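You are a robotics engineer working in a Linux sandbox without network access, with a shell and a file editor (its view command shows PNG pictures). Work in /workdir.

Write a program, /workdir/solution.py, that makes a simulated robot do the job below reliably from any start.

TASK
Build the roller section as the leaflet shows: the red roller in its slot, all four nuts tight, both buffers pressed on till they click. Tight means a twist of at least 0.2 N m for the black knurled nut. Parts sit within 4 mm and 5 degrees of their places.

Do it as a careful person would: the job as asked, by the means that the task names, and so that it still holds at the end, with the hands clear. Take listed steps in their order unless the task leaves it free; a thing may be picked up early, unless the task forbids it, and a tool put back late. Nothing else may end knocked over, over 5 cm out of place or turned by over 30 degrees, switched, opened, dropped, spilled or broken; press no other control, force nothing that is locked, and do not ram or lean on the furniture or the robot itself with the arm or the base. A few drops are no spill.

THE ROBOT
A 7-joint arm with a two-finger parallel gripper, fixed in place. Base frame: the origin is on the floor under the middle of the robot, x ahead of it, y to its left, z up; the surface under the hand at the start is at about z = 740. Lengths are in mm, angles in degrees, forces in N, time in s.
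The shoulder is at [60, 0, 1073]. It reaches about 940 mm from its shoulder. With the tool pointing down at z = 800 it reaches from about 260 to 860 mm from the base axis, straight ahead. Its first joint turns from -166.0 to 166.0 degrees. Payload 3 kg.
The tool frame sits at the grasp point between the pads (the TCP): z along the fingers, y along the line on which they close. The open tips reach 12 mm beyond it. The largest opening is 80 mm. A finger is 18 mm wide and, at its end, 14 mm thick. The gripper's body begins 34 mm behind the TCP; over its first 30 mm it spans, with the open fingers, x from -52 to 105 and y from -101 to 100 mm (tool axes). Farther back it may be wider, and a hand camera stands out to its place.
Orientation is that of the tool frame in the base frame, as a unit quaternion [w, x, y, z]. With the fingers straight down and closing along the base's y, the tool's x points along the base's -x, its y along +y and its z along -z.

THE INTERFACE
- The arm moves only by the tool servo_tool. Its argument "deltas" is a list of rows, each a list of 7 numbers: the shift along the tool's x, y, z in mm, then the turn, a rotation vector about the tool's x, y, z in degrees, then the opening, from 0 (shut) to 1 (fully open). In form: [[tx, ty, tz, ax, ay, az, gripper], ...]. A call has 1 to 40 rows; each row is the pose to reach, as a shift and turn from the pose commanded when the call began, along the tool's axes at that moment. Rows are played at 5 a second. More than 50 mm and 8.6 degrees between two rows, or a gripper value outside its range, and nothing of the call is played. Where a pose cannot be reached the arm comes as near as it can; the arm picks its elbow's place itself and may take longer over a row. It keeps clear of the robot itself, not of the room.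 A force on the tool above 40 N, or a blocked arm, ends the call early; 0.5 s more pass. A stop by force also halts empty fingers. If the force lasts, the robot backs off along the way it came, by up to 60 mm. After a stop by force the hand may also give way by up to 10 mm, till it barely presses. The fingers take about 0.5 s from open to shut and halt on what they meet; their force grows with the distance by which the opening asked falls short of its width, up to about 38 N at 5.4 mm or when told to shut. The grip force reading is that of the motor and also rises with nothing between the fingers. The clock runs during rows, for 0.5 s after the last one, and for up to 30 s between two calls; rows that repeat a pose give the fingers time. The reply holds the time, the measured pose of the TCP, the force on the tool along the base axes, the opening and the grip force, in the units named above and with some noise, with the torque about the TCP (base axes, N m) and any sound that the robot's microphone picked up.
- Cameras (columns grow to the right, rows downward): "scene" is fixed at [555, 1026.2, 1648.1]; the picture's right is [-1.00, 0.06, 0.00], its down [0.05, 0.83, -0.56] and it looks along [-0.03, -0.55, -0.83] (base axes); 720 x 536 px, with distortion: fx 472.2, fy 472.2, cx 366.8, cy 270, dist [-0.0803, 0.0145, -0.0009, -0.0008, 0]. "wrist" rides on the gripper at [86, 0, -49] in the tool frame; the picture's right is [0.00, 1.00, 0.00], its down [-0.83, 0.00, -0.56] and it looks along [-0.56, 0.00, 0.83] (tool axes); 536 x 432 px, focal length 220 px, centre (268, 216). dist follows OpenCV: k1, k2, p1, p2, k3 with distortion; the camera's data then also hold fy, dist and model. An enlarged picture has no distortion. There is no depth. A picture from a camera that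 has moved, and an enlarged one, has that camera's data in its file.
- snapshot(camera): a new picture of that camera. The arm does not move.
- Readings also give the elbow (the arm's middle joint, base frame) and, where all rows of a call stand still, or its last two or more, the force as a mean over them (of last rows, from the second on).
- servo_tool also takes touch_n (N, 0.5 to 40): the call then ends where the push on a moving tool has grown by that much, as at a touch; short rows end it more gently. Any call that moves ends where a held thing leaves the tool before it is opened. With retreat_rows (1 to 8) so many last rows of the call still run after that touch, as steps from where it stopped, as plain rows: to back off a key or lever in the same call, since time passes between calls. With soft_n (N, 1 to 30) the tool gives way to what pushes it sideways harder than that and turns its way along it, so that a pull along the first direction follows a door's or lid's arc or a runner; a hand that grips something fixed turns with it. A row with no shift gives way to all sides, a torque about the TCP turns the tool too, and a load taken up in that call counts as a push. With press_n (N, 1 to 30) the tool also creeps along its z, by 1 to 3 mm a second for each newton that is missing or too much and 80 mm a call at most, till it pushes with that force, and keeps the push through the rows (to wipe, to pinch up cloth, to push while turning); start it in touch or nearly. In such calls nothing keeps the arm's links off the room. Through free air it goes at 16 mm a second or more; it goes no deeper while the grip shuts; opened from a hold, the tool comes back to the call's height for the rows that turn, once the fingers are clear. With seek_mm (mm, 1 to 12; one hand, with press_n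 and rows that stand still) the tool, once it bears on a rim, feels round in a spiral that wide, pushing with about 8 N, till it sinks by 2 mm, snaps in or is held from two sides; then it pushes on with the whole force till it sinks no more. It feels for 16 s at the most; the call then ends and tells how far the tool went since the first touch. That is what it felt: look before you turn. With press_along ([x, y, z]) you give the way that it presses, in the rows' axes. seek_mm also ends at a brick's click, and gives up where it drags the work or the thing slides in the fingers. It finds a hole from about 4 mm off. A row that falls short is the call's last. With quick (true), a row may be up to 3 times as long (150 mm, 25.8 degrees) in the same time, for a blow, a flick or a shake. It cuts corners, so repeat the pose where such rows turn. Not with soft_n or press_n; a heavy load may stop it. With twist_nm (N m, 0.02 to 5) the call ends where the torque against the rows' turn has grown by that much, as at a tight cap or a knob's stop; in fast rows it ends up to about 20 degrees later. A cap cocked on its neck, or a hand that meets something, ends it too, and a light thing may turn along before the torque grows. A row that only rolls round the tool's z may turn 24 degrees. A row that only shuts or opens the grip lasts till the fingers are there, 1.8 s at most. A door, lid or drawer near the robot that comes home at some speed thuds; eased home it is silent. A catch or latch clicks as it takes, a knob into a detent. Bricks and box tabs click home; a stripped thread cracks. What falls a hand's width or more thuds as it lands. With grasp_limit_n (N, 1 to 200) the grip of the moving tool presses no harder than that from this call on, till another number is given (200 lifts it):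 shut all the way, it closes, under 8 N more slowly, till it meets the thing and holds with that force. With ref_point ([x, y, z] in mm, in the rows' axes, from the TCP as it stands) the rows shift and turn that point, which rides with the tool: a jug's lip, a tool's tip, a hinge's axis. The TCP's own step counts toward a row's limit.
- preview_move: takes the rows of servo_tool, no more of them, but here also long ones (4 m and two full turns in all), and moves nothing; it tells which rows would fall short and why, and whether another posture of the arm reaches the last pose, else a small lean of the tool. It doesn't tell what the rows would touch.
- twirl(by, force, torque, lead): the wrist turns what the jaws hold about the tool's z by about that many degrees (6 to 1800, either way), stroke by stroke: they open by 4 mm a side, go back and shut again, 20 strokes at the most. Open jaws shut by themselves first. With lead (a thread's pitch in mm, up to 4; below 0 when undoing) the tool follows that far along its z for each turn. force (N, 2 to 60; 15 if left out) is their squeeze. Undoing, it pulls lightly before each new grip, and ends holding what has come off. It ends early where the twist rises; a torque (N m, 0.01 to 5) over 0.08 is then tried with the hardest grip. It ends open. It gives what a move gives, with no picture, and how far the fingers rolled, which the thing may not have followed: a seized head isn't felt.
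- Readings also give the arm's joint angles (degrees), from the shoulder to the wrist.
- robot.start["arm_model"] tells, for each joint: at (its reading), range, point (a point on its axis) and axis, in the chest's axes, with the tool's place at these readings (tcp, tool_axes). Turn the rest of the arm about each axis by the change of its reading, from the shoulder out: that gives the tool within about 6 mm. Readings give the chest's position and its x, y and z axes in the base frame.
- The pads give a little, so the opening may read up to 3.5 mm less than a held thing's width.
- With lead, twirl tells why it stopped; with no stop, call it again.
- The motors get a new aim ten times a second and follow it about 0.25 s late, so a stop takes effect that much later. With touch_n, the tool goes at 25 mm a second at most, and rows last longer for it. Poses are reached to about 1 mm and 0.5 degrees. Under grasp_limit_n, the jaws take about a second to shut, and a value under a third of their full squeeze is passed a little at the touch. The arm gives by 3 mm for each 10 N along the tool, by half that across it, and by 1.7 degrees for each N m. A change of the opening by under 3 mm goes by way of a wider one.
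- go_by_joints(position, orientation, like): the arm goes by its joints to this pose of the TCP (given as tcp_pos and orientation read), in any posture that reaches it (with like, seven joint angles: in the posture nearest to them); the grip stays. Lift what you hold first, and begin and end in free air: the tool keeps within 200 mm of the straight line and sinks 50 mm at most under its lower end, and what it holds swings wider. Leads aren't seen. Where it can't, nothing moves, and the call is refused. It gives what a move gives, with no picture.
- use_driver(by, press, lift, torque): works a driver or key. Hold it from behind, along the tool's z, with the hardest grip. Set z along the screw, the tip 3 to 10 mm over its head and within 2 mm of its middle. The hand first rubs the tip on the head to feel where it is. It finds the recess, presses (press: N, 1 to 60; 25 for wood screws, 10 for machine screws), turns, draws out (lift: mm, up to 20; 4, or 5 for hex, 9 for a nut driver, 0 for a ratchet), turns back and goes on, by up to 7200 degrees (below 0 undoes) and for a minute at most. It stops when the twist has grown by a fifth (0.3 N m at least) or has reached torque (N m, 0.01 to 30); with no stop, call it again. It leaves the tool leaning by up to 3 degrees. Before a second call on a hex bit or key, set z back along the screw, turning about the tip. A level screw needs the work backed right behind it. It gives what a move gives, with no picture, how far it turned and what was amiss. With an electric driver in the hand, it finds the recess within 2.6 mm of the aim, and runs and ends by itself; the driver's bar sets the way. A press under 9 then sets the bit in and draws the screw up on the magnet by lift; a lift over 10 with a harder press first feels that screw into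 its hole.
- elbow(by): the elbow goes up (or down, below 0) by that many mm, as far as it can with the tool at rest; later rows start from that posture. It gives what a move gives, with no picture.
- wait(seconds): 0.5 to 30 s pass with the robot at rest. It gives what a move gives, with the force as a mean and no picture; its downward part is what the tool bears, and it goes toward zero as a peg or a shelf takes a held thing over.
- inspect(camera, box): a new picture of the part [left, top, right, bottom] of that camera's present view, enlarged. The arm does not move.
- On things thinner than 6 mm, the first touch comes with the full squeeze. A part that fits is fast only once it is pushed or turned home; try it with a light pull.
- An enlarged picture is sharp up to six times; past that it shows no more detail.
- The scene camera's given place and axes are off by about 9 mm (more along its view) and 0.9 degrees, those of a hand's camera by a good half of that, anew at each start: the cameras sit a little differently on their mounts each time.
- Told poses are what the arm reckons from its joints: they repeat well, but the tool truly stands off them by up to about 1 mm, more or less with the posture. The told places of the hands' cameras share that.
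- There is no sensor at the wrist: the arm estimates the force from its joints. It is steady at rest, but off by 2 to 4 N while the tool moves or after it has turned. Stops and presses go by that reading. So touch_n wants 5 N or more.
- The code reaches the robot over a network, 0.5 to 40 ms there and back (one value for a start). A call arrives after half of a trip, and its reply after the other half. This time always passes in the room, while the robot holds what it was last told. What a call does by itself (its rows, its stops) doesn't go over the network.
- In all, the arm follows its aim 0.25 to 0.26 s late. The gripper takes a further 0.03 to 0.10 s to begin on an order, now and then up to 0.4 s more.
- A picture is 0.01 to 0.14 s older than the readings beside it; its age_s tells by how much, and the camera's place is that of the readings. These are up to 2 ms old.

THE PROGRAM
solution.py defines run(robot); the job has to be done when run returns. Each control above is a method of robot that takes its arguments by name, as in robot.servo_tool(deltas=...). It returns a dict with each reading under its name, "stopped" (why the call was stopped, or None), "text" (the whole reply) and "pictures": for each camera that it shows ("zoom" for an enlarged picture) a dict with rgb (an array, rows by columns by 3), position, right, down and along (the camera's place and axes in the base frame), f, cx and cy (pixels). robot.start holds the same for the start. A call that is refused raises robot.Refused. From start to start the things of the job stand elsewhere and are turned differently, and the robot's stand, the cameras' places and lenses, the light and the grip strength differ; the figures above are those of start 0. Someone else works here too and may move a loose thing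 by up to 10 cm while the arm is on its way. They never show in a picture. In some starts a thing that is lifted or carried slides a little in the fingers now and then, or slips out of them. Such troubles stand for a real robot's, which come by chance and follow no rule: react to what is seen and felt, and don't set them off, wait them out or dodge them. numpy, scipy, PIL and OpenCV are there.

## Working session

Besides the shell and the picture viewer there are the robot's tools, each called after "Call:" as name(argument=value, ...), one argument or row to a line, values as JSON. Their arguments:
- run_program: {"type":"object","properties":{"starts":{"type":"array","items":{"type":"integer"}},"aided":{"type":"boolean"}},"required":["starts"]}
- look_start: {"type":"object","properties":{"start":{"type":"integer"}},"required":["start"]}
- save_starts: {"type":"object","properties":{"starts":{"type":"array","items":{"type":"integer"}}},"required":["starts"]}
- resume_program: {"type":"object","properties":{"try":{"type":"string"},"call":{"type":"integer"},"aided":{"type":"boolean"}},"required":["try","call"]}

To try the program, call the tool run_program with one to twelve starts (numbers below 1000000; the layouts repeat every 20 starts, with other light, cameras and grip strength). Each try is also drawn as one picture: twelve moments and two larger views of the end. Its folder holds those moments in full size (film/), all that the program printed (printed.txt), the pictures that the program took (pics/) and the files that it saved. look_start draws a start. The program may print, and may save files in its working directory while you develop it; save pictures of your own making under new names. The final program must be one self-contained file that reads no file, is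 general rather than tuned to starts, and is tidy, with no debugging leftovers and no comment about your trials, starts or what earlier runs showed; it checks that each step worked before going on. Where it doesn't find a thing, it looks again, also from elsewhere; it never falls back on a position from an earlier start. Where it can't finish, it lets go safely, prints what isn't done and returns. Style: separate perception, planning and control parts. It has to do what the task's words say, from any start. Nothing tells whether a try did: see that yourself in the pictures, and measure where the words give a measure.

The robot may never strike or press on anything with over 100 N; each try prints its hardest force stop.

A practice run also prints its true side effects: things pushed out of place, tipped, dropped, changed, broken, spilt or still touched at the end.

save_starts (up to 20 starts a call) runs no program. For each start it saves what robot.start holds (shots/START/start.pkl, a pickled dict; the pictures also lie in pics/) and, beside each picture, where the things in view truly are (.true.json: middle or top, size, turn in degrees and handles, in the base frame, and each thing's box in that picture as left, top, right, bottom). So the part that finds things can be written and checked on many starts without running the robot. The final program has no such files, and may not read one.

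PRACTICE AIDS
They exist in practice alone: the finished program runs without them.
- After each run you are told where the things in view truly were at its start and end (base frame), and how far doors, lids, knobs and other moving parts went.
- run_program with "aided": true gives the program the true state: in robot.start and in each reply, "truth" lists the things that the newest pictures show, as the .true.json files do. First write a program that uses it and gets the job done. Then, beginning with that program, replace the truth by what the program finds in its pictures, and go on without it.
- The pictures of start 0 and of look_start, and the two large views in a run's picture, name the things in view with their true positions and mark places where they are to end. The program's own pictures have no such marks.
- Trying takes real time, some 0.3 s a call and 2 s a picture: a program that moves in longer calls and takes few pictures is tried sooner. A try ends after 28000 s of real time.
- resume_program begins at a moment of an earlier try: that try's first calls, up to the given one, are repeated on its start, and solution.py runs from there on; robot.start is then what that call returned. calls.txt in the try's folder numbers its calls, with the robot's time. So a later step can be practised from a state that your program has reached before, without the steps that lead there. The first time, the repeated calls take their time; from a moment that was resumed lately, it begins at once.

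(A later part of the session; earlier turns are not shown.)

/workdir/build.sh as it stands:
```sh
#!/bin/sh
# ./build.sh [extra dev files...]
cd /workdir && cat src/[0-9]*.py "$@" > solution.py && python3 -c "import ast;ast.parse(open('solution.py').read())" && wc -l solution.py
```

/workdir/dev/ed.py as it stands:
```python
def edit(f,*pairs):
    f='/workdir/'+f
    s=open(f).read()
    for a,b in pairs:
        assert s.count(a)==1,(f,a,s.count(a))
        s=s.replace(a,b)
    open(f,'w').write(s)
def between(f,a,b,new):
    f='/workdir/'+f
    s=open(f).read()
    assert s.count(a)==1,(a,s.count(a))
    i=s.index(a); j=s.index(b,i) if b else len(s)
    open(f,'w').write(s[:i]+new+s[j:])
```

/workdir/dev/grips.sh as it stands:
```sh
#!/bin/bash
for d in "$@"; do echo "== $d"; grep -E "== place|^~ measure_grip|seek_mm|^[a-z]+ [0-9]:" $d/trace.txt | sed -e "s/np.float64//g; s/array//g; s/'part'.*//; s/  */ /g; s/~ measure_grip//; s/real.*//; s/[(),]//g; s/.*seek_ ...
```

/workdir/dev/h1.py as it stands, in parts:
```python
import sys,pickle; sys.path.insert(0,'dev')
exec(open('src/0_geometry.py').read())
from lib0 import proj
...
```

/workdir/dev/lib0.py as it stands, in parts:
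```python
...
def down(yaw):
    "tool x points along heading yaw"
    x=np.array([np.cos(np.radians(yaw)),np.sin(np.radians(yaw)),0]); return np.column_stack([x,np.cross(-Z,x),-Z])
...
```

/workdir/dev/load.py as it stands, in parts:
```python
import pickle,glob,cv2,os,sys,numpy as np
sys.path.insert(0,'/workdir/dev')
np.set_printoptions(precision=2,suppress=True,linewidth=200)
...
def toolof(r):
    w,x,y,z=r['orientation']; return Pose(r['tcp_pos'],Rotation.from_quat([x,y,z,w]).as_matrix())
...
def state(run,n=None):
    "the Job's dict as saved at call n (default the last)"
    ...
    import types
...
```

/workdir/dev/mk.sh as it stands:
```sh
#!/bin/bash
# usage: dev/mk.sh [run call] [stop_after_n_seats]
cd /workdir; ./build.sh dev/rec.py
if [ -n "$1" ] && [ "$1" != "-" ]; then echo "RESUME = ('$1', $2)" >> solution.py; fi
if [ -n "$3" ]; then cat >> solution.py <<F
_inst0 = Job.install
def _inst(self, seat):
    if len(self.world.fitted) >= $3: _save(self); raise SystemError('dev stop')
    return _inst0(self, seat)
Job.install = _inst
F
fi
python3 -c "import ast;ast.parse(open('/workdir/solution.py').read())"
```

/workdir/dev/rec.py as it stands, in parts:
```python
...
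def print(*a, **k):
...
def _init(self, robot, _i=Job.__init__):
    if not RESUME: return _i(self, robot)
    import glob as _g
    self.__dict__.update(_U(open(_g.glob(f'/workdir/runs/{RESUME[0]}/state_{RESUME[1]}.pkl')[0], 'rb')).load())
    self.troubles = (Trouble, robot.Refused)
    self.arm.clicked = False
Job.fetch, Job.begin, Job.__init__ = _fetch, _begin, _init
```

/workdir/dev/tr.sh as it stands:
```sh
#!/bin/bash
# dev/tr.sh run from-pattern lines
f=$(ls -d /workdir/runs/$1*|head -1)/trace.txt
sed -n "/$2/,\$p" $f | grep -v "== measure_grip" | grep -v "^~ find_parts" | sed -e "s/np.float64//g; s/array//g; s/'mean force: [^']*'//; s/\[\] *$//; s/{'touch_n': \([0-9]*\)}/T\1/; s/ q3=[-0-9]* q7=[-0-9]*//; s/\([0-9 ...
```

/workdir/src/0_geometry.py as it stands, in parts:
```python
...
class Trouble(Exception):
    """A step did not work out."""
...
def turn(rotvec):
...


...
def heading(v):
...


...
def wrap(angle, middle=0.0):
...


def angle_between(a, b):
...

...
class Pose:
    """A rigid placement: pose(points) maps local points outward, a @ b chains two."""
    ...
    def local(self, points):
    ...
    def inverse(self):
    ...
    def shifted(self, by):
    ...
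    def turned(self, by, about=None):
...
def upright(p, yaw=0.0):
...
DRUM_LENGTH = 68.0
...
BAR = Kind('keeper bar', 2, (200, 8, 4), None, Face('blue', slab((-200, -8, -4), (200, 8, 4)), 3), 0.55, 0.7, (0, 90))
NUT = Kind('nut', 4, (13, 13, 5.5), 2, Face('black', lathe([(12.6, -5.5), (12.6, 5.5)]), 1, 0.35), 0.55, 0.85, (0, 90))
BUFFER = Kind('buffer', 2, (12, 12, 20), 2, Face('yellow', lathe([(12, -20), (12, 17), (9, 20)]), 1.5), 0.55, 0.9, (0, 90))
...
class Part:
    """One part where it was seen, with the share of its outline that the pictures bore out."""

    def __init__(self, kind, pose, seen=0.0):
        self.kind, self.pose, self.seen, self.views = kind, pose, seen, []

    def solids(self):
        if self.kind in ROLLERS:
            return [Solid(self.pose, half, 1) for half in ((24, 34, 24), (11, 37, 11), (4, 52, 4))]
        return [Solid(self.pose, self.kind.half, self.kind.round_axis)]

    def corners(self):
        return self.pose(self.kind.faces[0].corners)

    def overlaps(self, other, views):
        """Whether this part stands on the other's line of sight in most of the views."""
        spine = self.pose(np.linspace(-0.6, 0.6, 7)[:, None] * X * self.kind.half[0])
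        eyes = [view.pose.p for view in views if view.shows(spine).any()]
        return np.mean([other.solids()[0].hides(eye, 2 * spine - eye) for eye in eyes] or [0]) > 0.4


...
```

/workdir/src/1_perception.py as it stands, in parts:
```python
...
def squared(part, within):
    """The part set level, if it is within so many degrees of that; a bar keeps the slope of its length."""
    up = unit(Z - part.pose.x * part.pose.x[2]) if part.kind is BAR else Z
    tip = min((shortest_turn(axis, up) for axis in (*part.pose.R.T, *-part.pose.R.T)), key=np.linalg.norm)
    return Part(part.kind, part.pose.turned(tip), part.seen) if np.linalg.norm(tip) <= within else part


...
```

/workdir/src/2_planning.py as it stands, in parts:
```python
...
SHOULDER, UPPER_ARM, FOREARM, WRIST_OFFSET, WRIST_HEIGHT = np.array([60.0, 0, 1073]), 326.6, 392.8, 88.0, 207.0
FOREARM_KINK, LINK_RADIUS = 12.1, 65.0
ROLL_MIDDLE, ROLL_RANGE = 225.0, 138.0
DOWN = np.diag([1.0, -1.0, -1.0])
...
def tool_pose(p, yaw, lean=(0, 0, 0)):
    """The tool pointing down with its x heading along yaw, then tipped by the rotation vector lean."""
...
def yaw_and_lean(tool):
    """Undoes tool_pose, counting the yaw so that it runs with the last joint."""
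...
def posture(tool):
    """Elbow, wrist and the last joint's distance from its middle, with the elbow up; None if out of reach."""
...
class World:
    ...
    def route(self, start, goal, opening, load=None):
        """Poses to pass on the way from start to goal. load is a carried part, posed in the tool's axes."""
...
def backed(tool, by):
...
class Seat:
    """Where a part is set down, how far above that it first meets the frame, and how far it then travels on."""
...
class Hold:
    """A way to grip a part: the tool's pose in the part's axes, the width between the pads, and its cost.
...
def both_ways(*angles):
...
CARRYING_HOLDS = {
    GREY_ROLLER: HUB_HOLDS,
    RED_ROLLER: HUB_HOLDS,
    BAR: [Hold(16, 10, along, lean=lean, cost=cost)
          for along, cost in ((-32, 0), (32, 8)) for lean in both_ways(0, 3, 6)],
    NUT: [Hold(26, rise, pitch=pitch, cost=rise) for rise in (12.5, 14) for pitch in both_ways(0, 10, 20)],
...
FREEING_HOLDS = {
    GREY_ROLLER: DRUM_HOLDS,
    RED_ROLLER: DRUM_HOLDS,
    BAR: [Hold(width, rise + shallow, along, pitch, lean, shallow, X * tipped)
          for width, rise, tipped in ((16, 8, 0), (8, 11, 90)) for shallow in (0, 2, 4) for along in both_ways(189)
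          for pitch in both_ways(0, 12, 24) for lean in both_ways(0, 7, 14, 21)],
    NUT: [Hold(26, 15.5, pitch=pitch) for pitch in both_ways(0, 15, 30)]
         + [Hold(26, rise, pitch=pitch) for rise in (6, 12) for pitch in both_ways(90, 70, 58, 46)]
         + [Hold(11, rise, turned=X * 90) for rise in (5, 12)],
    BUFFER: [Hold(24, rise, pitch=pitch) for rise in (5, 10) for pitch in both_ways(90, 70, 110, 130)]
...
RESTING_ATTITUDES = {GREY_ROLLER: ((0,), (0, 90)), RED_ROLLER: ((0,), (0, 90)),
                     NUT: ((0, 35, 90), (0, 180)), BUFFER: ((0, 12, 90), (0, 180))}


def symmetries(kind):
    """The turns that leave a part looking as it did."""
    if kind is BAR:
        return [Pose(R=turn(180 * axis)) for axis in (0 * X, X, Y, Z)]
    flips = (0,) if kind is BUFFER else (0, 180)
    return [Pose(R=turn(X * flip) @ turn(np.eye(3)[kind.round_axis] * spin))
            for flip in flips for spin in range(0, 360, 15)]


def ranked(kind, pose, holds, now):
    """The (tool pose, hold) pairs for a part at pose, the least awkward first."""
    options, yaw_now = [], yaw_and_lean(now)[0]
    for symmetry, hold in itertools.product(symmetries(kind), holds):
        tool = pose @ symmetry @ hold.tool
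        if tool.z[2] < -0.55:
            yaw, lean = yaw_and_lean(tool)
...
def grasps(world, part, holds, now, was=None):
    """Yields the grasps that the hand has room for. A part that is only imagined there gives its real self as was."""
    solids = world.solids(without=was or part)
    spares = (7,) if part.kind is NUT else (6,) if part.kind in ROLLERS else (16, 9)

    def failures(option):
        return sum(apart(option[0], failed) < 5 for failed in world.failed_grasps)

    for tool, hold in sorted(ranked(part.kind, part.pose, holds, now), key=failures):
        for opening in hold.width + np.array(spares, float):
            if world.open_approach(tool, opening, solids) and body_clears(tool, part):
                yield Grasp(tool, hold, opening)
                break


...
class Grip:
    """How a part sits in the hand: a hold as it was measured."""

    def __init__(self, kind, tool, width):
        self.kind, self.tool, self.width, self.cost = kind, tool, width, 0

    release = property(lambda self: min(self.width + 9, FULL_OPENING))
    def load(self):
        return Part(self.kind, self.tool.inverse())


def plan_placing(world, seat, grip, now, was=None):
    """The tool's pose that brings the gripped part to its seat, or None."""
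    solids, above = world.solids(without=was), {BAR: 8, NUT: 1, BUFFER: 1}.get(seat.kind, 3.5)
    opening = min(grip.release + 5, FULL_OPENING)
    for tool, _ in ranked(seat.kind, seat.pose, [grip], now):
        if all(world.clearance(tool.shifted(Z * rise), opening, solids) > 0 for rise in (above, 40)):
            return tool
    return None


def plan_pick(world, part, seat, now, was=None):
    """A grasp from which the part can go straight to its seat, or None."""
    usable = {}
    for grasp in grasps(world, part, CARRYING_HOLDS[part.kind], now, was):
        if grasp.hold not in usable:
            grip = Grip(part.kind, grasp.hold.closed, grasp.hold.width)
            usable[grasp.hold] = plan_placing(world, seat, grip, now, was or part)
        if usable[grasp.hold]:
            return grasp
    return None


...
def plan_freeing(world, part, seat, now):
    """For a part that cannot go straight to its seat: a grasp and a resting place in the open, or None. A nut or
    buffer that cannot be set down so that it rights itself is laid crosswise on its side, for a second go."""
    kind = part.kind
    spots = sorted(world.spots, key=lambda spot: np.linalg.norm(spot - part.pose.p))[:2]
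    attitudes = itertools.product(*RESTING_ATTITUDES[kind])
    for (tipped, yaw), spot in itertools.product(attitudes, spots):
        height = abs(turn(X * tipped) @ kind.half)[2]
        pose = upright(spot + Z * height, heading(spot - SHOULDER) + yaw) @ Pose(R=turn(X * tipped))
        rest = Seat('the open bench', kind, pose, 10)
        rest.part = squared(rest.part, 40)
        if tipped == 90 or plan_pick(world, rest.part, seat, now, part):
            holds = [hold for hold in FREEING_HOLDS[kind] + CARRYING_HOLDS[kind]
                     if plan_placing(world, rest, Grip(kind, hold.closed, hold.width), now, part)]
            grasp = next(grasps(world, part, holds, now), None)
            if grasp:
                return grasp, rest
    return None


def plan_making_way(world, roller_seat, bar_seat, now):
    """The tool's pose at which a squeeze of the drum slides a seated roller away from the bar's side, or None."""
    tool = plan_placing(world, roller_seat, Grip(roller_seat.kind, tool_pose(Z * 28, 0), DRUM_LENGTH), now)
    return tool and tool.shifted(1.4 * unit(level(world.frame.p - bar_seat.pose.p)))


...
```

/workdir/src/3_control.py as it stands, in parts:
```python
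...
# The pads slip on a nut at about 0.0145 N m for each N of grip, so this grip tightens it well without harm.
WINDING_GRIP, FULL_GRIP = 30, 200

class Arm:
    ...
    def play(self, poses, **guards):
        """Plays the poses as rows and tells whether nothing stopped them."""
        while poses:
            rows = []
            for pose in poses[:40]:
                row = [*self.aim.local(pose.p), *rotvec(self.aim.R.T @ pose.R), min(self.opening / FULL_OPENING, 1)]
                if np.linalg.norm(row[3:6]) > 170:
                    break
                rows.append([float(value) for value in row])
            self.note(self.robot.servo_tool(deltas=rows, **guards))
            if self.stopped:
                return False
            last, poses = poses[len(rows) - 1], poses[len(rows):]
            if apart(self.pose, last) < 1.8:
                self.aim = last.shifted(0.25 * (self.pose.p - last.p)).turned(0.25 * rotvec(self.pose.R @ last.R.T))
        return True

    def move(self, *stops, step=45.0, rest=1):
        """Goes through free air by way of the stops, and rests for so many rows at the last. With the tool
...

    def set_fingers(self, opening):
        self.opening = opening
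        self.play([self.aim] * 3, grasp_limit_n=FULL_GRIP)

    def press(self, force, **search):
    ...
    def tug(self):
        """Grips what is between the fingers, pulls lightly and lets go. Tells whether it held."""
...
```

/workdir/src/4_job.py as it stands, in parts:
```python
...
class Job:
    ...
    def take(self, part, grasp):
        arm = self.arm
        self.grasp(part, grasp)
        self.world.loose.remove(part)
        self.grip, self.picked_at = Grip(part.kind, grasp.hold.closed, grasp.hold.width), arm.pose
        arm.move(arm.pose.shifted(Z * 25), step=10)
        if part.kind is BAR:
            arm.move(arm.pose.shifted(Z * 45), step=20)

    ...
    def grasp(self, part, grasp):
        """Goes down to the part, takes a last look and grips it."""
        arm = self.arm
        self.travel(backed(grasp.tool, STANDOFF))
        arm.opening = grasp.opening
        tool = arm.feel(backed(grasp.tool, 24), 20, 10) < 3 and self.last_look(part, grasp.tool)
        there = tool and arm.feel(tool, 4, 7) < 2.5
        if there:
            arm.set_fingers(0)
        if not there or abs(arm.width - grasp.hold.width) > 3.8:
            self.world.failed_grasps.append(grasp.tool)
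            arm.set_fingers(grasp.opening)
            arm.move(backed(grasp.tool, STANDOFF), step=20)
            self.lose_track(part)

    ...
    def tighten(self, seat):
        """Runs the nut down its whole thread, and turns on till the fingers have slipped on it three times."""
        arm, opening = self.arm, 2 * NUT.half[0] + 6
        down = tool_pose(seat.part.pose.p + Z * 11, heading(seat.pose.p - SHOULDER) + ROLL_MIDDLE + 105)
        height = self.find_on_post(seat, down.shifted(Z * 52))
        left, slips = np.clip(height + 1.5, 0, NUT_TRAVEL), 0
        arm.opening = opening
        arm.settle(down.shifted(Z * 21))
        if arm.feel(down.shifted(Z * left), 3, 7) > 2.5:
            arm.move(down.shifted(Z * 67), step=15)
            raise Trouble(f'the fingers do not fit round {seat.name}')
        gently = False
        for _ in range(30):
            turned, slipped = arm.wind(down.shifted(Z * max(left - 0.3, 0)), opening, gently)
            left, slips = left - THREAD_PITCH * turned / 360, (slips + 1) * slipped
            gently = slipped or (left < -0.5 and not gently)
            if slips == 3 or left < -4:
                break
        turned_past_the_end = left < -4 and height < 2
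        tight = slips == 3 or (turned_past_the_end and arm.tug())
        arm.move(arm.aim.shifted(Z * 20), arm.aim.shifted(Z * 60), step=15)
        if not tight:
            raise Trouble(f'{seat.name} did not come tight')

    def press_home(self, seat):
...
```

```bash
cd /workdir && cat > /tmp/e.py <<'E'
import sys; sys.path.insert(0,'/workdir/dev')
from ed import *
edit('src/0_geometry.py',
('''    """One part where it was seen, with the share of its outline that the pictures bore out."""

    def __init__(self, kind, pose, seen=0.0):
        self.kind, self.pose, self.seen, self.views = kind, pose, seen, []
''','''    """One part where it was seen, with the share of its outline that the pictures bore out. It is sided if its
    top, along z, can be told from its bottom. A nut goes on one way only, but looks the same from both sides."""

    def __init__(self, kind, pose, seen=0.0, sided=False):
        self.kind, self.pose, self.seen, self.views = kind, pose, seen, []
        self.sided = sided or kind is BUFFER

    def at(self, pose):
        return Part(self.kind, pose, self.seen, self.sided)
'''))
edit('src/1_perception.py',
("return Part(part.kind, part.pose.turned(tip), part.seen) if","return part.at(part.pose.turned(tip)) if"))
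edit('src/2_planning.py',
("ROLL_MIDDLE, ROLL_RANGE = 225.0, 138.0","ROLL_MIDDLE, ROLL_RANGE = 225.0, 156.0"),
("""for pitch in both_ways(90, 70, 58, 46)]
""","""for pitch in both_ways(90, 70, 58, 46, 135, 150)]
"""),
("NUT: ((0, 35, 90), (0, 180))","NUT: ((0, 35, 90, 105), (0, 180))"),
('''def symmetries(kind):
    """The turns that leave a part looking as it did."""
    if kind is BAR:
        return [Pose(R=turn(180 * axis)) for axis in (0 * X, X, Y, Z)]
    flips = (0,) if kind is BUFFER else (0, 180)
    return [Pose(R=turn(X * flip) @ turn(np.eye(3)[kind.round_axis] * spin))
            for flip in flips for spin in range(0, 360, 15)]


def ranked(kind, pose, holds, now):
    """The (tool pose, hold) pairs for a part at pose, the least awkward first."""
    options, yaw_now = [], yaw_and_lean(now)[0]
    for symmetry, hold in itertools.product(symmetries(kind), holds):
        tool = pose @ symmetry @ hold.tool
''','''def symmetries(part):
    """The turns that make no difference to a part."""
    if part.kind is BAR:
        return [Pose(R=turn(180 * axis)) for axis in (0 * X, X, Y, Z)]
    flips = (0,) if part.sided else (0, 180)
    return [Pose(R=turn(X * flip) @ turn(np.eye(3)[part.kind.round_axis] * spin))
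            for flip in flips for spin in range(0, 360, 15)]


def ranked(part, holds, now):
    """The (tool pose, hold) pairs for a part, the least awkward first."""
    options, yaw_now = [], yaw_and_lean(now)[0]
    for symmetry, hold in itertools.product(symmetries(part), holds):
        tool = part.pose @ symmetry @ hold.tool
'''),
("sorted(ranked(part.kind, part.pose, holds, now), key=failures)","sorted(ranked(part, holds, now), key=failures)"),
('''    def __init__(self, kind, tool, width):
        self.kind, self.tool, self.width, self.cost = kind, tool, width, 0
''','''    def __init__(self, part, hold):
        self.part, self.kind, self.tool, self.width, self.cost = part, part.kind, hold.closed, hold.width, 0
'''),
("        return Part(self.kind, self.tool.inverse())","        return self.part.at(self.tool.inverse())"),
("ranked(seat.kind, seat.pose, [grip], now)","ranked(grip.part.at(seat.pose), [grip], now)"),
("""            grip = Grip(part.kind, grasp.hold.closed, grasp.hold.width)
            usable[grasp.hold] = plan_placing(world, seat, grip, now, was or part)
""","""            usable[grasp.hold] = plan_placing(world, seat, Grip(part, grasp.hold), now, was or part)
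"""),
("""        rest.part = squared(rest.part, 40)
        if tipped == 90 or""","""        rest.part = squared(part.at(pose), 40)
        if tipped >= 90 or"""),
("plan_placing(world, rest, Grip(kind, hold.closed, hold.width), now, part)","plan_placing(world, rest, Grip(part, hold), now, part)"),
("Grip(roller_seat.kind, tool_pose(Z * 28, 0), DRUM_LENGTH)","Grip(roller_seat.part, Hold(DRUM_LENGTH, 28))"))
edit('src/3_control.py',
("WINDING_GRIP, FULL_GRIP = 30, 200","LIGHT_GRIP, WINDING_GRIP, FULL_GRIP = 12, 30, 200"),
("""            if self.stopped:
                return False
""","""            if self.stopped and 'left the tool' in self.stopped:
                raise Trouble('the part slipped out of the fingers')
            if self.stopped:
                return False
"""),
("""    def set_fingers(self, opening):
        self.opening = opening
        self.play([self.aim] * 3, grasp_limit_n=FULL_GRIP)
""","""    def set_fingers(self, opening, force=FULL_GRIP):
        self.opening = opening
        self.play([self.aim] * 3, grasp_limit_n=force)
"""))
edit('src/4_job.py',
("Grip(part.kind, grasp.hold.closed, grasp.hold.width), arm.pose","Grip(part, grasp.hold), arm.pose"),
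("""                arm.set_fingers(0)
                missing = abs(arm.width - DRUM_LENGTH) > 5
""","""                arm.set_fingers(0, LIGHT_GRIP)
                missing = arm.width < DRUM_LENGTH - 8
"""),
("""        gently = False
        for _ in range(30):
""","""        if height < 3 and not arm.tug():
            arm.move(down.shifted(Z * 67), step=15)
            self.world.loose.append(Part(NUT, seat.part.pose.turned(X * 180), 1.0, sided=True))
            self.started = None
            raise Trouble(f'{seat.name} has not taken the thread, so it is to be turned over')
        gently = False
        for _ in range(30):
"""),
("""        turned_past_the_end = left < -4 and height < 2
        tight = slips == 3 or (turned_past_the_end and arm.tug())
        arm.move(arm.aim.shifted(Z * 20), arm.aim.shifted(Z * 60), step=15)
        if not tight:
""","""        arm.move(arm.aim.shifted(Z * 20), arm.aim.shifted(Z * 60), step=15)
        turned_past_the_end = left < -4 and height < 2
        if slips < 3 and not turned_past_the_end:
"""))
E
python3 /tmp/e.py && grep -n "Grip(" src/*.py dev/drop.py dev/lie.py; cat >> dev/load.py <<'E'
Part.sided=False
E
cat >> dev/rec.py <<'E'
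Part.sided = False
E
cd dev && cat > /tmp/t.py <<'E'
import sys,time; sys.path.insert(0,'/workdir/dev')
from load import *
def go(a):
    run,call,k=a
    st=state(run,call); w=st.world; seats=st.seats; seat=seats[k]; w.fitted=[s.part for s in seats[:k]]; w.loose=[p for p in w.loose if p.kind is BUFFER]
    part=Part(NUT,seat.part.pose.turned(X*180),1.0,True); now=tool_pose(seat.pose.p+Z*70,heading(seat.pose.p-SHOULDER)+330); msg=f'{run} {seat.name}:'; t0=time.time()
    for n in range(4):
        if plan_pick(w,part,seat,now): msg+=' pick'; break
        r=plan_freeing(w,part,seat,now)
        if not r: msg+=' FAIL'; break
        g,rest=r; grip=Grip(part,g.hold); put=plan_placing(w,rest,grip,g.tool)
        try:
            w.route(now,backed(g.tool,70),80); w.route(g.tool.shifted(Z*25),put.shifted(Z*29),g.hold.width,grip.load()); ok=''
        except Trouble: ok='NOWAY'
        d=lambda t:f'{angle_between(t.z,-Z):.0f}@{wrap(heading(-t.z)-heading(t.p-SHOULDER)):.0f} roll {posture(t)[2]:.0f}'
        msg+=f' [{d(g.tool)} -> {w.frame.local(rest.pose.p)[:2].round()} up {rest.pose.z[2]:.2f} {d(put)} {ok}]'; part=rest.part; now=put.shifted(Z*60)
    return msg+f' {time.time()-t0:.0f}s'
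if __name__=='__main__':
    from multiprocessing import Pool
    with Pool(2) as p:
        for o in p.imap(go,[(r,c,k) for r,c in (('037_start105',299),('037_start101',300),('037_start111',615)) for k in (7,8,9,10)]): print(o)
E
python3 /tmp/t.py
```

```text
src/2_planning.py:356:            usable[grasp.hold] = plan_placing(world, seat, Grip(part, grasp.hold), now, was or part)
src/2_planning.py:387:                     if plan_placing(world, rest, Grip(part, hold), now, part)]
src/2_planning.py:396:    tool = plan_placing(world, roller_seat, Grip(roller_seat.part, Hold(DRUM_LENGTH, 28)), now)
src/4_job.py:172:        self.grip, self.picked_at = Grip(part, grasp.hold), arm.pose
dev/lie.py:21:            g,rest=r; put=plan_placing(w,rest,Grip(kind,g.hold.closed,g.hold.width),g.tool)
dev/lie.py:23:                w.route(now,backed(g.tool,70),80); w.route(g.tool.shifted(Z*25),put.shifted(Z*29),g.hold.width,Grip(kind,g.hold.closed,g.hold.width).load()); ok=''
037_start105 nut 1: [45@-86 roll 77 -> [262.  98.] up 0.00 45@89 roll -5 ] [0@0 roll -135 -> [262.  98.] up 0.00 0@0 roll -135 ] [0@0 roll -135 -> [262.  98.] up 0.00 0@0 roll -135 ] [0@0 roll -135 -> [262.  98.] up 0.00 0@0 roll -135 ] 48s
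037_start105 nut 2: [30@-71 roll 83 -> [262.  98.] up -0.26 45@90 roll -6 ] [0@-47 roll -135 -> [262.  98.] up 0.00 0@0 roll -135 ] [0@0 roll -135 -> [262.  98.] up 0.00 0@0 roll -135 ] [0@0 roll -135 -> [262.  98.] up 0.00 0@0 roll -135 ] 43s
037_start105 nut 3: [45@-69 roll 93 -> [262.  98.] up 0.00 45@89 roll -5 ] [0@0 roll -135 -> [262.  98.] up 0.00 0@0 roll -135 ] [0@0 roll -135 -> [262.  98.] up 0.00 0@0 roll -135 ] [0@0 roll -135 -> [262.  98.] up 0.00 0@0 roll -135 ] 54s
037_start105 nut 4: [45@-133 roll 82 -> [262.  98.] up 0.00 45@89 roll -5 ] [0@0 roll -135 -> [262.  98.] up 0.00 0@0 roll -135 ] [0@0 roll -135 -> [262.  98.] up 0.00 0@0 roll -135 ] [0@0 roll -135 -> [262.  98.] up 0.00 0@0 roll -135 ] 47s
037_start101 nut 1: [45@-98 roll 75 -> [262. 101.] up 0.00 45@89 roll -9 ] [15@180 roll -45 -> [262. 101.] up 0.00 15@180 roll -45 ] [15@180 roll -45 -> [262. 101.] up 0.00 15@180 roll -45 ] [15@180 roll -45 -> [262. 101.] up 0.00 15@180 roll -45 ] 50s
037_start101 nut 2: [30@-68 roll 87 -> [262. 101.] up -0.26 45@90 roll -9 ] [15@-180 roll -45 -> [262. 101.] up 0.00 15@180 roll -45 ] [15@180 roll -45 -> [262. 101.] up 0.00 15@180 roll -45 ] [15@180 roll -45 -> [262. 101.] up 0.00 15@180 roll -45 ] 47s
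037_start101 nut 3: [45@-65 roll 94 -> [262. 101.] up 0.00 45@89 roll -9 ] [15@180 roll -45 -> [262. 101.] up 0.00 15@180 roll -45 ] [15@180 roll -45 -> [262. 101.] up 0.00 15@180 roll -45 ] [15@180 roll -45 -> [262. 101.] up 0.00 15@180 roll -45 ] 56s
037_start101 nut 4: [45@-129 roll 85 -> [262. 101.] up 0.00 45@89 roll -9 ] [15@180 roll -45 -> [262. 101.] up 0.00 15@180 roll -45 ] [15@180 roll -45 -> [262. 101.] up 0.00 15@180 roll -45 ] [15@180 roll -45 -> [262. 101.] up 0.00 15@180 roll -45 ] 50s
037_start111 nut 1: [45@-86 roll 77 -> [319. 167.] up 0.00 45@89 roll -9 ] [20@-90 roll 80 -> [319. 167.] up 0.82 35@90 roll -4 ] pick 20s
037_start111 nut 2: [30@-71 roll 83 -> [319. 167.] up -0.26 45@90 roll -9 ] [20@-90 roll 80 -> [319. 167.] up 0.82 35@90 roll -4 ] pick 12s
037_start111 nut 3: [45@-69 roll 93 -> [319. 167.] up 0.00 45@89 roll -9 ] [20@-90 roll 80 -> [319. 167.] up 0.82 35@90 roll -4 ] pick 20s
037_start111 nut 4: [45@-132 roll 82 -> [319. 167.] up 0.00 45@89 roll -9 ] [20@-90 roll 80 -> [319. 167.] up 0.82 35@90 roll -4 ] pick 10s
```

```bash
cd /workdir && cat > /tmp/e.py <<'E'
import sys; sys.path.insert(0,'/workdir/dev')
from ed import *
between('src/2_planning.py',"def plan_freeing(","def plan_making_way(",'''def plan_freeing(world, part, seat, now, was=None):
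    """For a part that cannot go straight to its seat: a grasp and a resting place in the open, or None. A nut or
    buffer that cannot be set down so that it rights itself is laid crosswise on its side, for a second go."""
    kind, real, options = part.kind, was or part, {}
    for grasp in grasps(world, part, FREEING_HOLDS[kind] + CARRYING_HOLDS[kind], now, was):
        options.setdefault(grasp.hold, grasp)
    spots = sorted(world.spots, key=lambda spot: np.linalg.norm(spot - part.pose.p))
    for tipped, yaw, spot in itertools.product(*RESTING_ATTITUDES[kind], spots):
        if was and tipped >= 90:
            break
        height = abs(turn(X * tipped) @ kind.half)[2]
        pose = upright(spot + Z * height, heading(spot - SHOULDER) + yaw) @ Pose(R=turn(X * tipped))
        rest = Seat('the open bench', kind, pose, 10)
        rest.part = squared(part.at(pose), 40)
        hold = next((hold for hold in options if plan_placing(world, rest, Grip(part, hold), now, real)), None)
        next_step = plan_freeing if tipped >= 90 else plan_pick
        if hold and next_step(world, rest.part, seat, now, real):
            return options[hold], rest
    return None


''')
E
python3 /tmp/e.py; cd dev; sed -i 's/Grip(kind,g.hold.closed,g.hold.width)/Grip(part,g.hold)/g' lie.py; cp /tmp/t.py flip.py; python3 flip.py
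```

```text
037_start105 nut 1: [45@-86 roll 77 -> [334.  98.] up 0.00 45@89 roll -2 ] [25@-125 roll 94 -> [334.  98.] up 0.82 35@89 roll 3 ] pick 7s
037_start105 nut 2: [30@-71 roll 83 -> [334.  98.] up -0.26 45@89 roll -2 ] [32@-89 roll -95 -> [334.  98.] up 0.82 25@-120 roll 81 ] pick 9s
037_start105 nut 3: [45@-69 roll 93 -> [334.  98.] up 0.00 45@89 roll -2 ] [25@-125 roll 94 -> [334.  98.] up 0.82 35@89 roll 3 ] pick 8s
037_start105 nut 4: [45@-133 roll 82 -> [334.  98.] up 0.00 45@89 roll -2 ] [25@-125 roll 94 -> [334.  98.] up 0.82 35@89 roll 3 ] pick 9s
037_start101 nut 1: [45@-98 roll 75 -> [457.  95.] up 0.00 45@89 roll 1 ] [20@-90 roll 71 -> [457.  95.] up 0.82 35@89 roll 6 ] pick 6s
037_start101 nut 2: [30@-68 roll 87 -> [457.  95.] up -0.26 45@90 roll 1 ] [20@-90 roll 71 -> [457.  95.] up 0.82 35@89 roll 6 ] pick 6s
037_start101 nut 3: [45@-65 roll 94 -> [457.  95.] up 0.00 45@89 roll 1 ] [20@-90 roll 71 -> [457.  95.] up 0.82 35@89 roll 6 ] pick 7s
037_start101 nut 4: [45@-129 roll 85 -> [457.  95.] up 0.00 45@89 roll 1 ] [20@-90 roll 71 -> [457.  95.] up 0.82 35@89 roll 6 ] pick 8s
037_start111 nut 1: [45@-86 roll 77 -> [319. 167.] up 0.00 45@89 roll -9 ] [20@-90 roll 80 -> [319. 167.] up 0.82 35@90 roll -4 ] pick 7s
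037_start111 nut 2: [30@-71 roll 83 -> [319. 167.] up -0.26 45@90 roll -9 ] [20@-90 roll 80 -> [319. 167.] up 0.82 35@90 roll -4 ] pick 6s
037_start111 nut 3: [45@-69 roll 93 -> [319. 167.] up 0.00 45@89 roll -9 ] [20@-90 roll 80 -> [319. 167.] up 0.82 35@90 roll -4 ] pick 8s
037_start111 nut 4: [45@-132 roll 82 -> [319. 167.] up 0.00 45@89 roll -9 ] [20@-90 roll 80 -> [319. 167.] up 0.82 35@90 roll -4 ] pick 8s
```

```bash
cd /workdir && python3 - <<'E'
import sys; sys.path.insert(0,'/workdir/dev')
from ed import *
edit('dev/rec.py',("    self.arm.clicked = False\n","    self.arm.clicked = False\n    for p in self.world.loose: p.sided = p.sided or p.kind is BUFFER\n"))
E
dev/mk.sh 037_start111 615
```

```text
1941 solution.py
```

Call:
resume_program(
  try="037_start111",
  call=615,
)

```text
start 111: the program ran to its end; ended at 1440 s after 221 calls; force stops 0; side effects: none; picture: runs/040_start111/film.png
truly, at the start (base frame, mm): grey drum roller middle [695.0, 90.0, 770.0], turned 135.0 degrees; grey drum roller middle [599.0, 186.0, 770.0], turned 135.0 degrees; grey drum roller middle [827.0, 170.0, 770.0], turned 135.0 degrees; red brake roller middle [647.0, 138.0, 770.0], turned 135.0 degrees; grey drum roller middle [779.0, 218.0, 770.0], turned 135.0 degrees; blue keeper bar middle [445.0, 422.0, 758.0], turned 134.0 degrees; blue keeper bar middle [388.0, 369.0, 758.0], turned 133.0 degrees; black knurled nut middle [383.0, 671.0, 753.0], turned 135.0 degrees; black knurled nut middle [339.0, 690.0, 753.0], turned 134.0 degrees; yellow end buffer middle [319.0, 746.0, 768.0], turned 139.0 degrees; black knurled nut middle [351.0, 642.0, 753.0], turned 133.0 degrees; black knurled nut middle [279.0, 679.0, 753.0], turned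 123.0 degrees; yellow end buffer middle [258.0, 723.0, 768.0], turned 138.0 degrees; leaflet middle [336.0, 215.0, 873.0], turned 135.0 degrees
truly, at the end (base frame, mm): grey drum roller middle [650.0, 349.0, 782.0], turned 135.0 degrees; grey drum roller middle [605.0, 394.0, 782.0], turned 135.0 degrees; grey drum roller middle [559.0, 439.0, 782.0], turned 135.0 degrees; red brake roller middle [514.0, 485.0, 782.0], turned 135.0 degrees; grey drum roller middle [469.0, 529.0, 782.0], turned 135.0 degrees; blue keeper bar middle [591.0, 471.0, 790.0], turned 135.0 degrees; blue keeper bar middle [527.0, 406.0, 790.0], turned 135.0 degrees; black knurled nut middle [722.0, 339.0, 800.0], turned 109.0 degrees; black knurled nut middle [395.0, 538.0, 800.0], turned 72.0 degrees; yellow end buffer middle [422.0, 602.0, 810.0], turned 141.0 degrees; black knurled nut middle [459.0, 602.0, 800.0], turned 117.0 degrees; black knurled nut middle [658.0, 275.0, 800.0], turned 107.0 degrees; yellow end buffer middle [395.0, 576.0, 810.0], turned 94.0 degrees; leaflet middle [336.0, 215.0, 873.0], turned 135.0 degrees
nut 4: nut 4 has not taken the thread, so it is to be turned over
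The roller section is built.
real time 198.42011404037476
```

```bash
cd /workdir && dev/tr.sh 040_start111 "turned over" 75 150 | grep -v "plan_pick\|last look\| elbow " | sed -e 's/ M=[-0-9.]*//' | head -58
```

```text
nut 4: nut 4 has not taken the thread, so it is to be turned over
~ == recover nut 4 real 23
 #29 servo n=3 {'grasp_limit_n': 200} p=[396.1, 538.2, 878.4] F=[-1.2, -1.3, 0.5] w=31.9 t=1111.2 
~ state 644
~ == fetch nut 4 real 24
 #30 servo n=14 p=[451.9, 595.5, 914.7] F=[0.2, -1.2, 2.2] w=80.1 t=1114.7 
 #32 servo n=7 p=[389.0, 531.3, 915.5] F=[0.5, -1.8, 1.6] w=80.1 t=1116.7 
~ measure nut [394.49 538.39 798.39] x[-0.71 -0.71 -0. ] z[ 0. 0. -1.] seen 0.96 (0.0s)
 #34 servo n=12 p=[409.8, 482.3, 916.2] F=[0.3, -3.8, 2.0] w=80.1 t=1124.4 
 #35 servo n=5 p=[409.4, 482.3, 856.0] F=[1.8, -4.0, 1.9] w=80.1 t=1125.9 
 #36 servo n=6 T10 p=[401.5, 514.0, 823.5] F=[-1.0, -0.3, -0.2] w=32.8 t=1128.5 
 #38 servo n=9 T7 p=[397.6, 529.7, 807.9] F=[-0.2, -0.1, 0.8] w=32.8 t=1130.9 
 #39 servo n=3 {'grasp_limit_n': 200} p=[397.9, 529.8, 808.2] F=[1.5, 1.3, 2.1] w=25.2 t=1132.2 
 #40 servo n=6 p=[398.4, 530.0, 833.2] F=[0.2, 0.4, -1.4] w=25.2 t=1133.9 
 #41 servo n=12 p=[346.6, 535.0, 827.4] F=[-0.8, 1.8, -2.0] w=25.2 t=1137.7 
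 #42 servo n=12 p=[302.8, 540.0, 829.2] F=[-0.1, 2.2, -1.5] w=25.2 t=1140.6 
 #44 servo n=12 p=[259.1, 542.8, 793.3] F=[-1.7, 3.1, -0.8] w=25.2 t=1145.0 
 #46 servo n=12 p=[207.2, 548.3, 790.3] F=[-1.3, 4.4, -1.4] w=25.2 t=1149.5 
 #47 servo n=1 p=[207.4, 548.3, 790.4] F=[-1.5, 4.4, -2.2] w=25.2 t=1150.2 
 #48 servo n=5 T10 p=[207.4, 548.4, 778.3] F=[-0.5, 0.1, 1.4] w=25.2 t=1151.7 
 #49 servo n=3 p=[207.4, 548.4, 778.3] F=[-0.7, -0.1, 1.1] w=25.2 t=1152.8 
~ measure_grip (([ 0.05, 0.12, 11.2 ]), ([ 0.13, 135.74, -0.16]), 'part', ([215.06, 546.15, 770.42]))
 #51 servo n=3 p=[207.2, 548.3, 778.1] F=[-1.2, -0.1, 0.4] w=25.2 t=1153.9 
 #52 servo n=13 T7 p=[207.0, 547.7, 762.1] F=[1.1, -0.4, 0.3] w=25.2 t=1156.9 ["stopped in row 13: the force on the tool changed by as much as 
 #53 servo n=3 {'grasp_limit_n': 200} p=[207.0, 547.7, 762.1] F=[1.4, -0.3, -0.4] w=35.3 t=1158.2 
 #54 servo n=10 p=[207.1, 547.9, 821.7] F=[-0.1, -0.8, -0.6] w=35.3 t=1160.8 
~ state 669
~ == fetch nut 4 real 51
 #55 servo n=12 p=[252.2, 586.9, 868.1] F=[1.2, -0.9, 1.9] w=79.8 t=1163.9 
 #56 servo n=5 p=[271.7, 603.2, 867.5] F=[0.5, -2.4, 0.3] w=79.8 t=1165.4 
 #58 servo n=7 p=[208.3, 539.2, 868.0] F=[3.2, -1.9, 0.6] w=79.8 t=1167.3 
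~ measure nut [216.37 549.86 753.16] x[0.24 0.97 0. ] z[ 0.97 -0.24 -0. ] seen 1.00 (0.0s)
 #60 servo n=9 p=[241.8, 543.5, 824.8] F=[1.0, -2.5, 1.4] w=79.8 t=1172.4 
 #61 servo n=6 T10 p=[225.9, 547.4, 780.7] F=[0.2, 0.6, 0.8] w=33.3 t=1175.1 
 #63 servo n=9 T7 p=[218.5, 549.8, 758.5] F=[2.0, -0.6, -1.2] w=33.3 t=1177.5 
 #64 servo n=3 {'grasp_limit_n': 200} p=[218.5, 549.8, 758.4] F=[1.8, -0.4, -1.0] w=24.9 t=1178.8 
 #65 servo n=6 p=[218.9, 549.9, 783.3] F=[1.0, -1.5, -1.2] w=24.9 t=1180.5 
 #66 servo n=12 p=[215.4, 548.6, 786.0] F=[0.7, 0.9, 0.2] w=24.9 t=1183.5 
 #67 servo n=12 p=[212.4, 547.5, 785.7] F=[0.5, 1.0, -2.3] w=24.9 t=1186.6 
 #69 servo n=2 p=[212.7, 547.0, 786.2] F=[-1.5, 1.2, -2.4] w=24.9 t=1188.5 
 #70 servo n=5 T10 p=[212.8, 547.1, 773.8] F=[-0.2, -0.2, 1.3] w=24.9 t=1190.0 
 #71 servo n=3 p=[212.7, 547.0, 773.9] F=[-0.4, -0.1, 1.0] w=24.9 t=1191.1 
~ measure_grip (([ 1.11, -0.42, 4.3 ]), ([ 0.09, 69.96, -0.05]), 'part', ([215.98, 546.73, 771.05]))
 #73 servo n=3 p=[212.5, 546.0, 771.6] F=[0.8, 0.4, -0.1] w=24.9 t=1192.2 
~ measure_grip (([ 0.6 , -0.06, 4.76]), ([-0.22, 69.26, 0.18]), 'part', ([215.51, 545.24, 768.29]))
 #75 servo n=3 p=[212.9, 547.2, 772.4] F=[1.0, -0.4, -0.7] w=24.9 t=1193.4 
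 #76 servo n=13 T7 p=[212.3, 547.0, 757.3] F=[-0.1, 0.3, 2.2] w=24.9 t=1196.1 ["stopped in row 11: the force on the tool changed by as much as 
 #77 servo n=3 {'grasp_limit_n': 200} p=[212.3, 547.0, 757.3] F=[0.0, 0.8, 1.6] w=35.0 t=1197.2 
 #78 servo n=10 p=[212.3, 546.8, 816.8] F=[-0.3, -0.4, -0.1] w=35.0 t=1199.7 
~ state 693
~ == fetch nut 4 real 74
 #79 servo n=12 p=[264.2, 595.8, 866.8] F=[-0.7, -2.6, 1.1] w=79.5 t=1202.8 
 #80 servo n=3 p=[272.4, 602.8, 866.7] F=[0.8, -1.4, 1.8] w=79.5 t=1204.0 
 #82 servo n=7 p=[208.8, 538.5, 866.6] F=[0.8, -1.1, 1.0] w=79.5 t=1205.9 
~ measure nut [216.79 546.01 745.25] x[0.27 0.96 0. ] z[ 0. -0. 1.] seen 0.99 (0.0s)
 #84 servo n=3 p=[217.1, 545.7, 828.2] F=[1.8, 0.1, 1.3] w=79.5 t=1207.2 
 #85 servo n=6 T10 p=[216.5, 546.1, 782.0] F=[-1.8, -0.6, -0.7] w=33.3 t=1209.8 
 #87 servo n=9 T7 p=[217.0, 546.3, 758.4] F=[0.5, -0.5, 1.8] w=33.3 t=1212.2 
```

View /workdir/runs/040_start111/film.png

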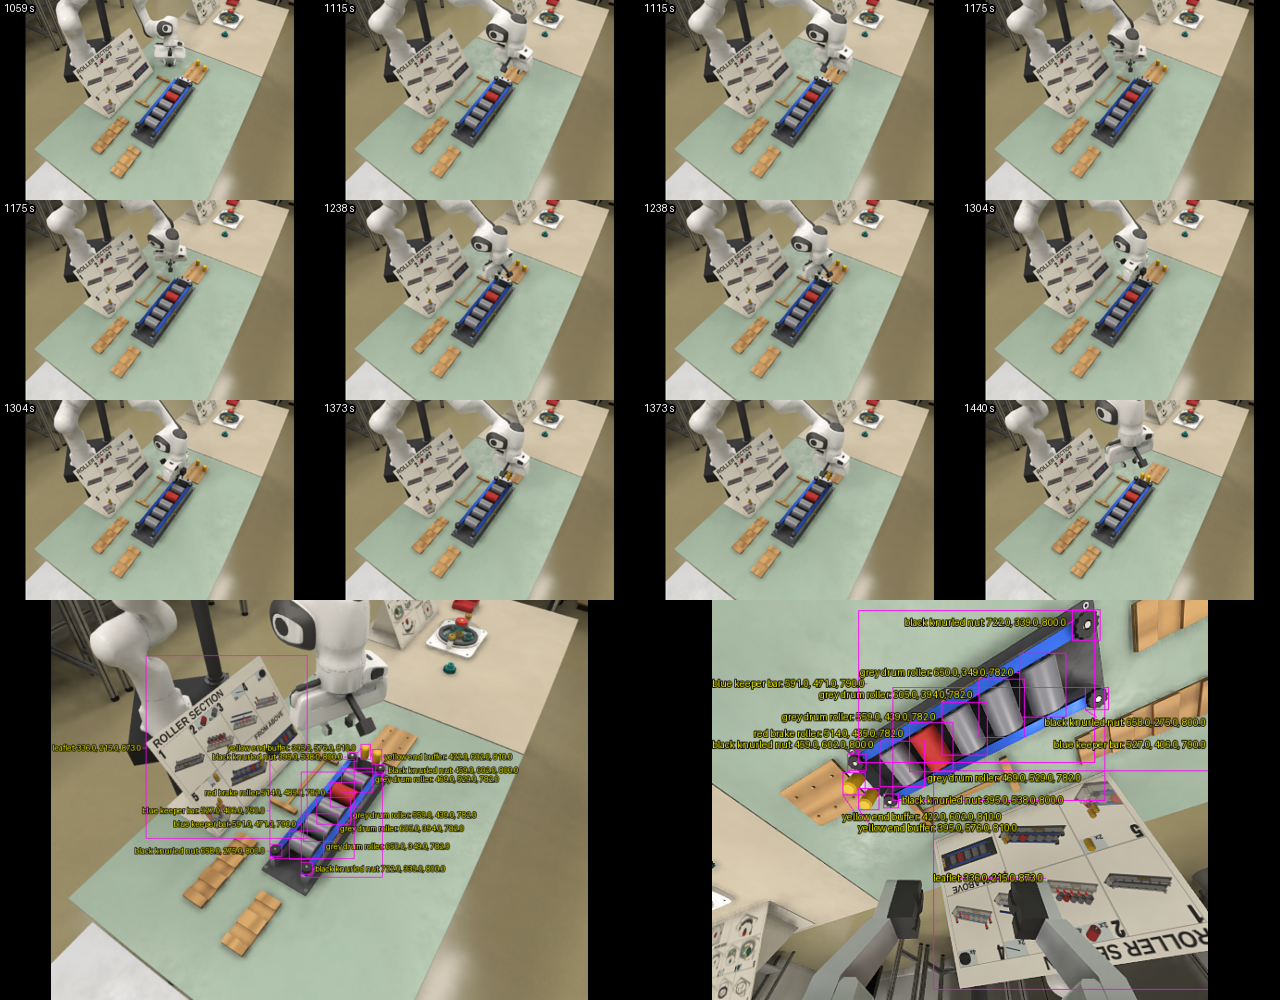

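```bash
cd /workdir && python3 - <<'E'
import json,glob
seen=set()
for f in sorted(glob.glob('shots/*/pics/000_scene.true.json')):
    s=int(f.split('/')[1]); 
    if s%20 in seen: continue
    d=json.load(open(f)); t=d if isinstance(d,list) else d.get('things',d)
    b=[(x['centre'],x['yaw'],x['tilt'],x['size']) for x in t if 'bar' in x['name']]
    if len(b)==2: seen.add(s%20)
    if any(x[2] or x[0][2]<757 for x in b): print(s%20,b)
print(sorted(seen)); print([x for x in t if 'roller' in x['name']][:1]); print({k for x in t for k in x}, d.keys() if isinstance(d,dict) else '')
E
```

```text
7 [([589.0, -9.0, 758.0], 90.0, 0, [400.0, 16.0, 8.0]), ([513.0, 21.0, 744.0], 91.0, 0, [400.0, 16.0, 8.0])]
13 [([420.0, 411.0, 758.0], 137.0, 0, [400.0, 16.0, 8.0]), ([346.0, 378.0, 748.0], 133.0, 90, [400.0, 16.0, 8.0])]
15 [([427.0, 411.0, 758.0], 138.0, 0, [400.0, 16.0, 8.0]), ([378.0, 368.0, 753.0], 140.0, 3, [400.0, 16.0, 8.0])]
16 [([420.0, 415.0, 758.0], 132.0, 0, [400.0, 16.0, 8.0]), ([376.0, 354.0, 748.0], 136.0, 90, [400.0, 16.0, 8.0])]
18 [([400.0, 431.0, 758.0], 134.0, 0, [400.0, 16.0, 8.0]), ([357.0, 383.0, 752.0], 138.0, 2, [400.0, 16.0, 8.0])]
19 [([419.0, 408.0, 758.0], 135.0, 0, [400.0, 16.0, 8.0]), ([393.0, 341.0, 744.0], 134.0, 0, [400.0, 16.0, 8.0])]
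[0, 1, 2, 3, 4, 5, 6, 7, 8, 9, 10, 11, 12, 13, 14, 15, 16, 17, 18, 19]
[{'name': 'grey drum roller', 'centre': [695.0, 90.0, 770.0], 'size': [48.0, 104.0, 48.0], 'yaw': 135.0, 'tilt': 0, 'foot_top_z': [746.0, 794.0], 'box': [335, 174, 373, 199]}]
{'name', 'box', 'foot_top_z', 'tilt', 'yaw', 'centre', 'size'} dict_keys(['time_s', 'things'])
```

Call:
look_start(
  start=13,
)

```text
clock: 0.0
tcp_pos: [385.3, 91.2, 1079.7]
orientation: [0.0, 0.0, 1.0, 0.0]
force: [0.0, 0.0, 0.0]
moment: [0.0, 0.0, 0.0]
gripper_width: 79.9
gripper_force: 0.1
joint angles: [23.4, -39.1, -7.0, 153.2, -4.8, 65.7, 19.9]
elbow: [-60.0, -63.0, 1370.2]
chest position: [0.1, -0.1, 1073.0]
chest axes: [[1.0, 0.0, 0.0], [0.0, 1.0, 0.0], [0.0, 0.0, 1.0]]
pictures: runs/041_start13/pics/000_scene.png, runs/041_start13/pics/000_wrist.png
```

View /workdir/runs/041_start13/pics/000_wrist.png

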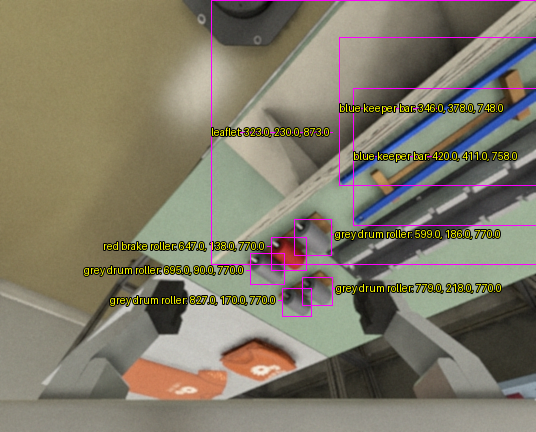

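```bash
cd /workdir && for r in 027_start53 027_start56 019_start36; do grep -h -E "plan_pull|measure keeper" runs/$r/trace.txt | sed -e "s/np.float64//g; s/array//g" | tr -s ' ' | cut -c1-330 | tail -3; done; sed -n '/== fetch bar 2/,$p' runs/027_start53/trace.txt | grep -n -m3 "survey"; sed -n '/== pull_clear/,/== survey/p' runs/027_start53/trace.txt | cut -c1-90 | tail -9
```

```text
~ measure keeper bar [345.6 378.58 749.5 ] x[ 0.68 -0.74 0. ] z[-0.74 -0.68 -0. ] seen 1.00 (0.2s)
~ plan_pull ('tool [217.84 517.86 760.39] yaw/lean ((312.5293501752677), ([-0.02, -0.02, 0. ])) open 24.0 w 8', [([217.84, 517.86, 762.39]), ([116.45, 628.4 , 762.39]), ([116.45, 628.4 , 788.39]), ([111.24, 623.62, 785.82])]) (1.2s)
~ measure keeper bar [239.66 484.96 744.48] x[ 0.69 -0.73 0. ] z[-0. 0. 1.] seen 1.00 (0.3s)
~ measure keeper bar [375.6 353.99 748.13] x[-0.72 0.69 0. ] z[0.69 0.72 0. ] seen 0.99 (0.2s)
~ plan_pull ('tool [239.93 485.55 759.41] yaw/lean ((316.29081050246293), ([-4.98, 4.92, 0. ])) open 24.0 w 8', [([239.93, 485.55, 761.41]), ([ 77.31, 641.05, 761.41]), ([ 77.31, 641.05, 787.41]), ([ 81.27, 645.19, 784.92])]) (2.4s)
~ measure keeper bar [210.95 510.07 744.06] x[-0.7 0.72 0. ] z[ 0. -0. 1.] seen 1.00 (0.3s)
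~ measure keeper bar [375.46 354.53 749.97] x[-0.72 0.69 -0. ] z[0.69 0.72 0. ] seen 0.98 (0.3s)
~ plan_pull ('tool [239.83 486.18 760.76] yaw/lean ((316.25692270565776), ([-5.08, 4.81, 0. ])) open 24.0 w 8', [([239.83, 486.18, 762.76]), ([ 88.11, 631.37, 762.76]), ([ 88.11, 631.37, 788.76]), ([ 92.08, 635.51, 786.27])]) (2.2s)
~ measure keeper bar [222.55 500.53 745.22] x[ 0.69 -0.72 0. ] z[-0. 0. 1.] seen 1.00 (0.3s)
29:~ == survey  real 347
   #217 servo n=10 {'touch_n': 7} p=[218.0, 517.9, 760.3] F=[-0.5, -1.4, -0.5] M=0.01 w=23
   #218 servo n=3 {'grasp_limit_n': 200} p=[218.0, 517.9, 760.1] F=[-0.4, -2.1, -0.2] M=-0
   #219 servo n=2 {'touch_n': 15} p=[217.9, 518.0, 761.8] F=[-0.5, 0.4, -0.7] M=-0.22 w=7.
   #220 servo n=33 {'touch_n': 15} p=[117.1, 628.9, 762.5] F=[0.4, 1.8, -1.6] M=0.17 w=7.8
   #221 servo n=9 {'touch_n': 15} p=[116.6, 629.1, 788.4] F=[0.7, -0.8, -1.6] M=0.06 w=7.8
   #222 servo n=9 {'touch_n': 15} p=[111.2, 623.7, 786.5] F=[0.1, 1.5, -0.7] M=-0.02 w=7.8
   #223 servo n=3 {'grasp_limit_n': 200} p=[111.3, 623.9, 786.2] F=[0.5, 0.3, 0.5] M=0.0 w
   #224 servo n=7  p=[111.6, 623.9, 856.4] F=[-0.9, 1.4, -0.9] M=-0.2 w=31.9 q3=-46 q7=16 
~ == survey  real 347
```

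```bash
cd /workdir/dev && cat > /tmp/t.py <<'E'
import sys; sys.path.insert(0,'/workdir/dev')
from load import *
for f in sorted(glob.glob('/workdir/runs/037*/log.pkl')+glob.glob('/workdir/runs/027*/log.pkl')):
    log=pickle.load(open(f,'rb')); out=[]; g=None
    for i,(n,kw,r) in enumerate(log):
        if n!='servo_tool' or kw.get('grasp_limit_n')!=200: continue
        if kw['deltas'][-1][6]==0 and log[i-1][1].get('touch_n')==7 and (r['gripper_width']>70 or 14<r['gripper_width']<18): g=toolof(r); w=r['gripper_width']
        elif g and kw['deltas'][-1][6]>0:
            out.append(('R' if w>70 else 'B')+'%.0f'%wrap(heading(toolof(r).x)-heading(g.x))); g=None
    print(f.split('/')[-2],' '.join(out))
E
python3 /tmp/t.py | awk '{print}' | cut -c1-80 | paste - - | column -t -s$'\t'; sed -n '/^def plan_pull/,/^def within_reach/p' ../src/2_planning.py | tail -16
```

```text
                continue
            if not on_edge:
                return grasp, [lifted, tool]
            tip = tool(Z * 11)
            for rise, roll in itertools.product((20, 26, 34), (40, -40)):
                rolled = tool.turned(way * (roll + rotvec_about(way, tool.z, -Z)), tip).shifted(Z * rise)
                if world.clearance(rolled, grasp.opening, solids) > 0:
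                    return grasp, [lifted, tool, tool.shifted(Z * rise), rolled]
    return None


def rotvec_about(axis, a, b):
    return shortest_turn(a - axis * (a @ axis), b - axis * (b @ axis)) @ axis


def within_reach(tool):bash: column: command not found
```

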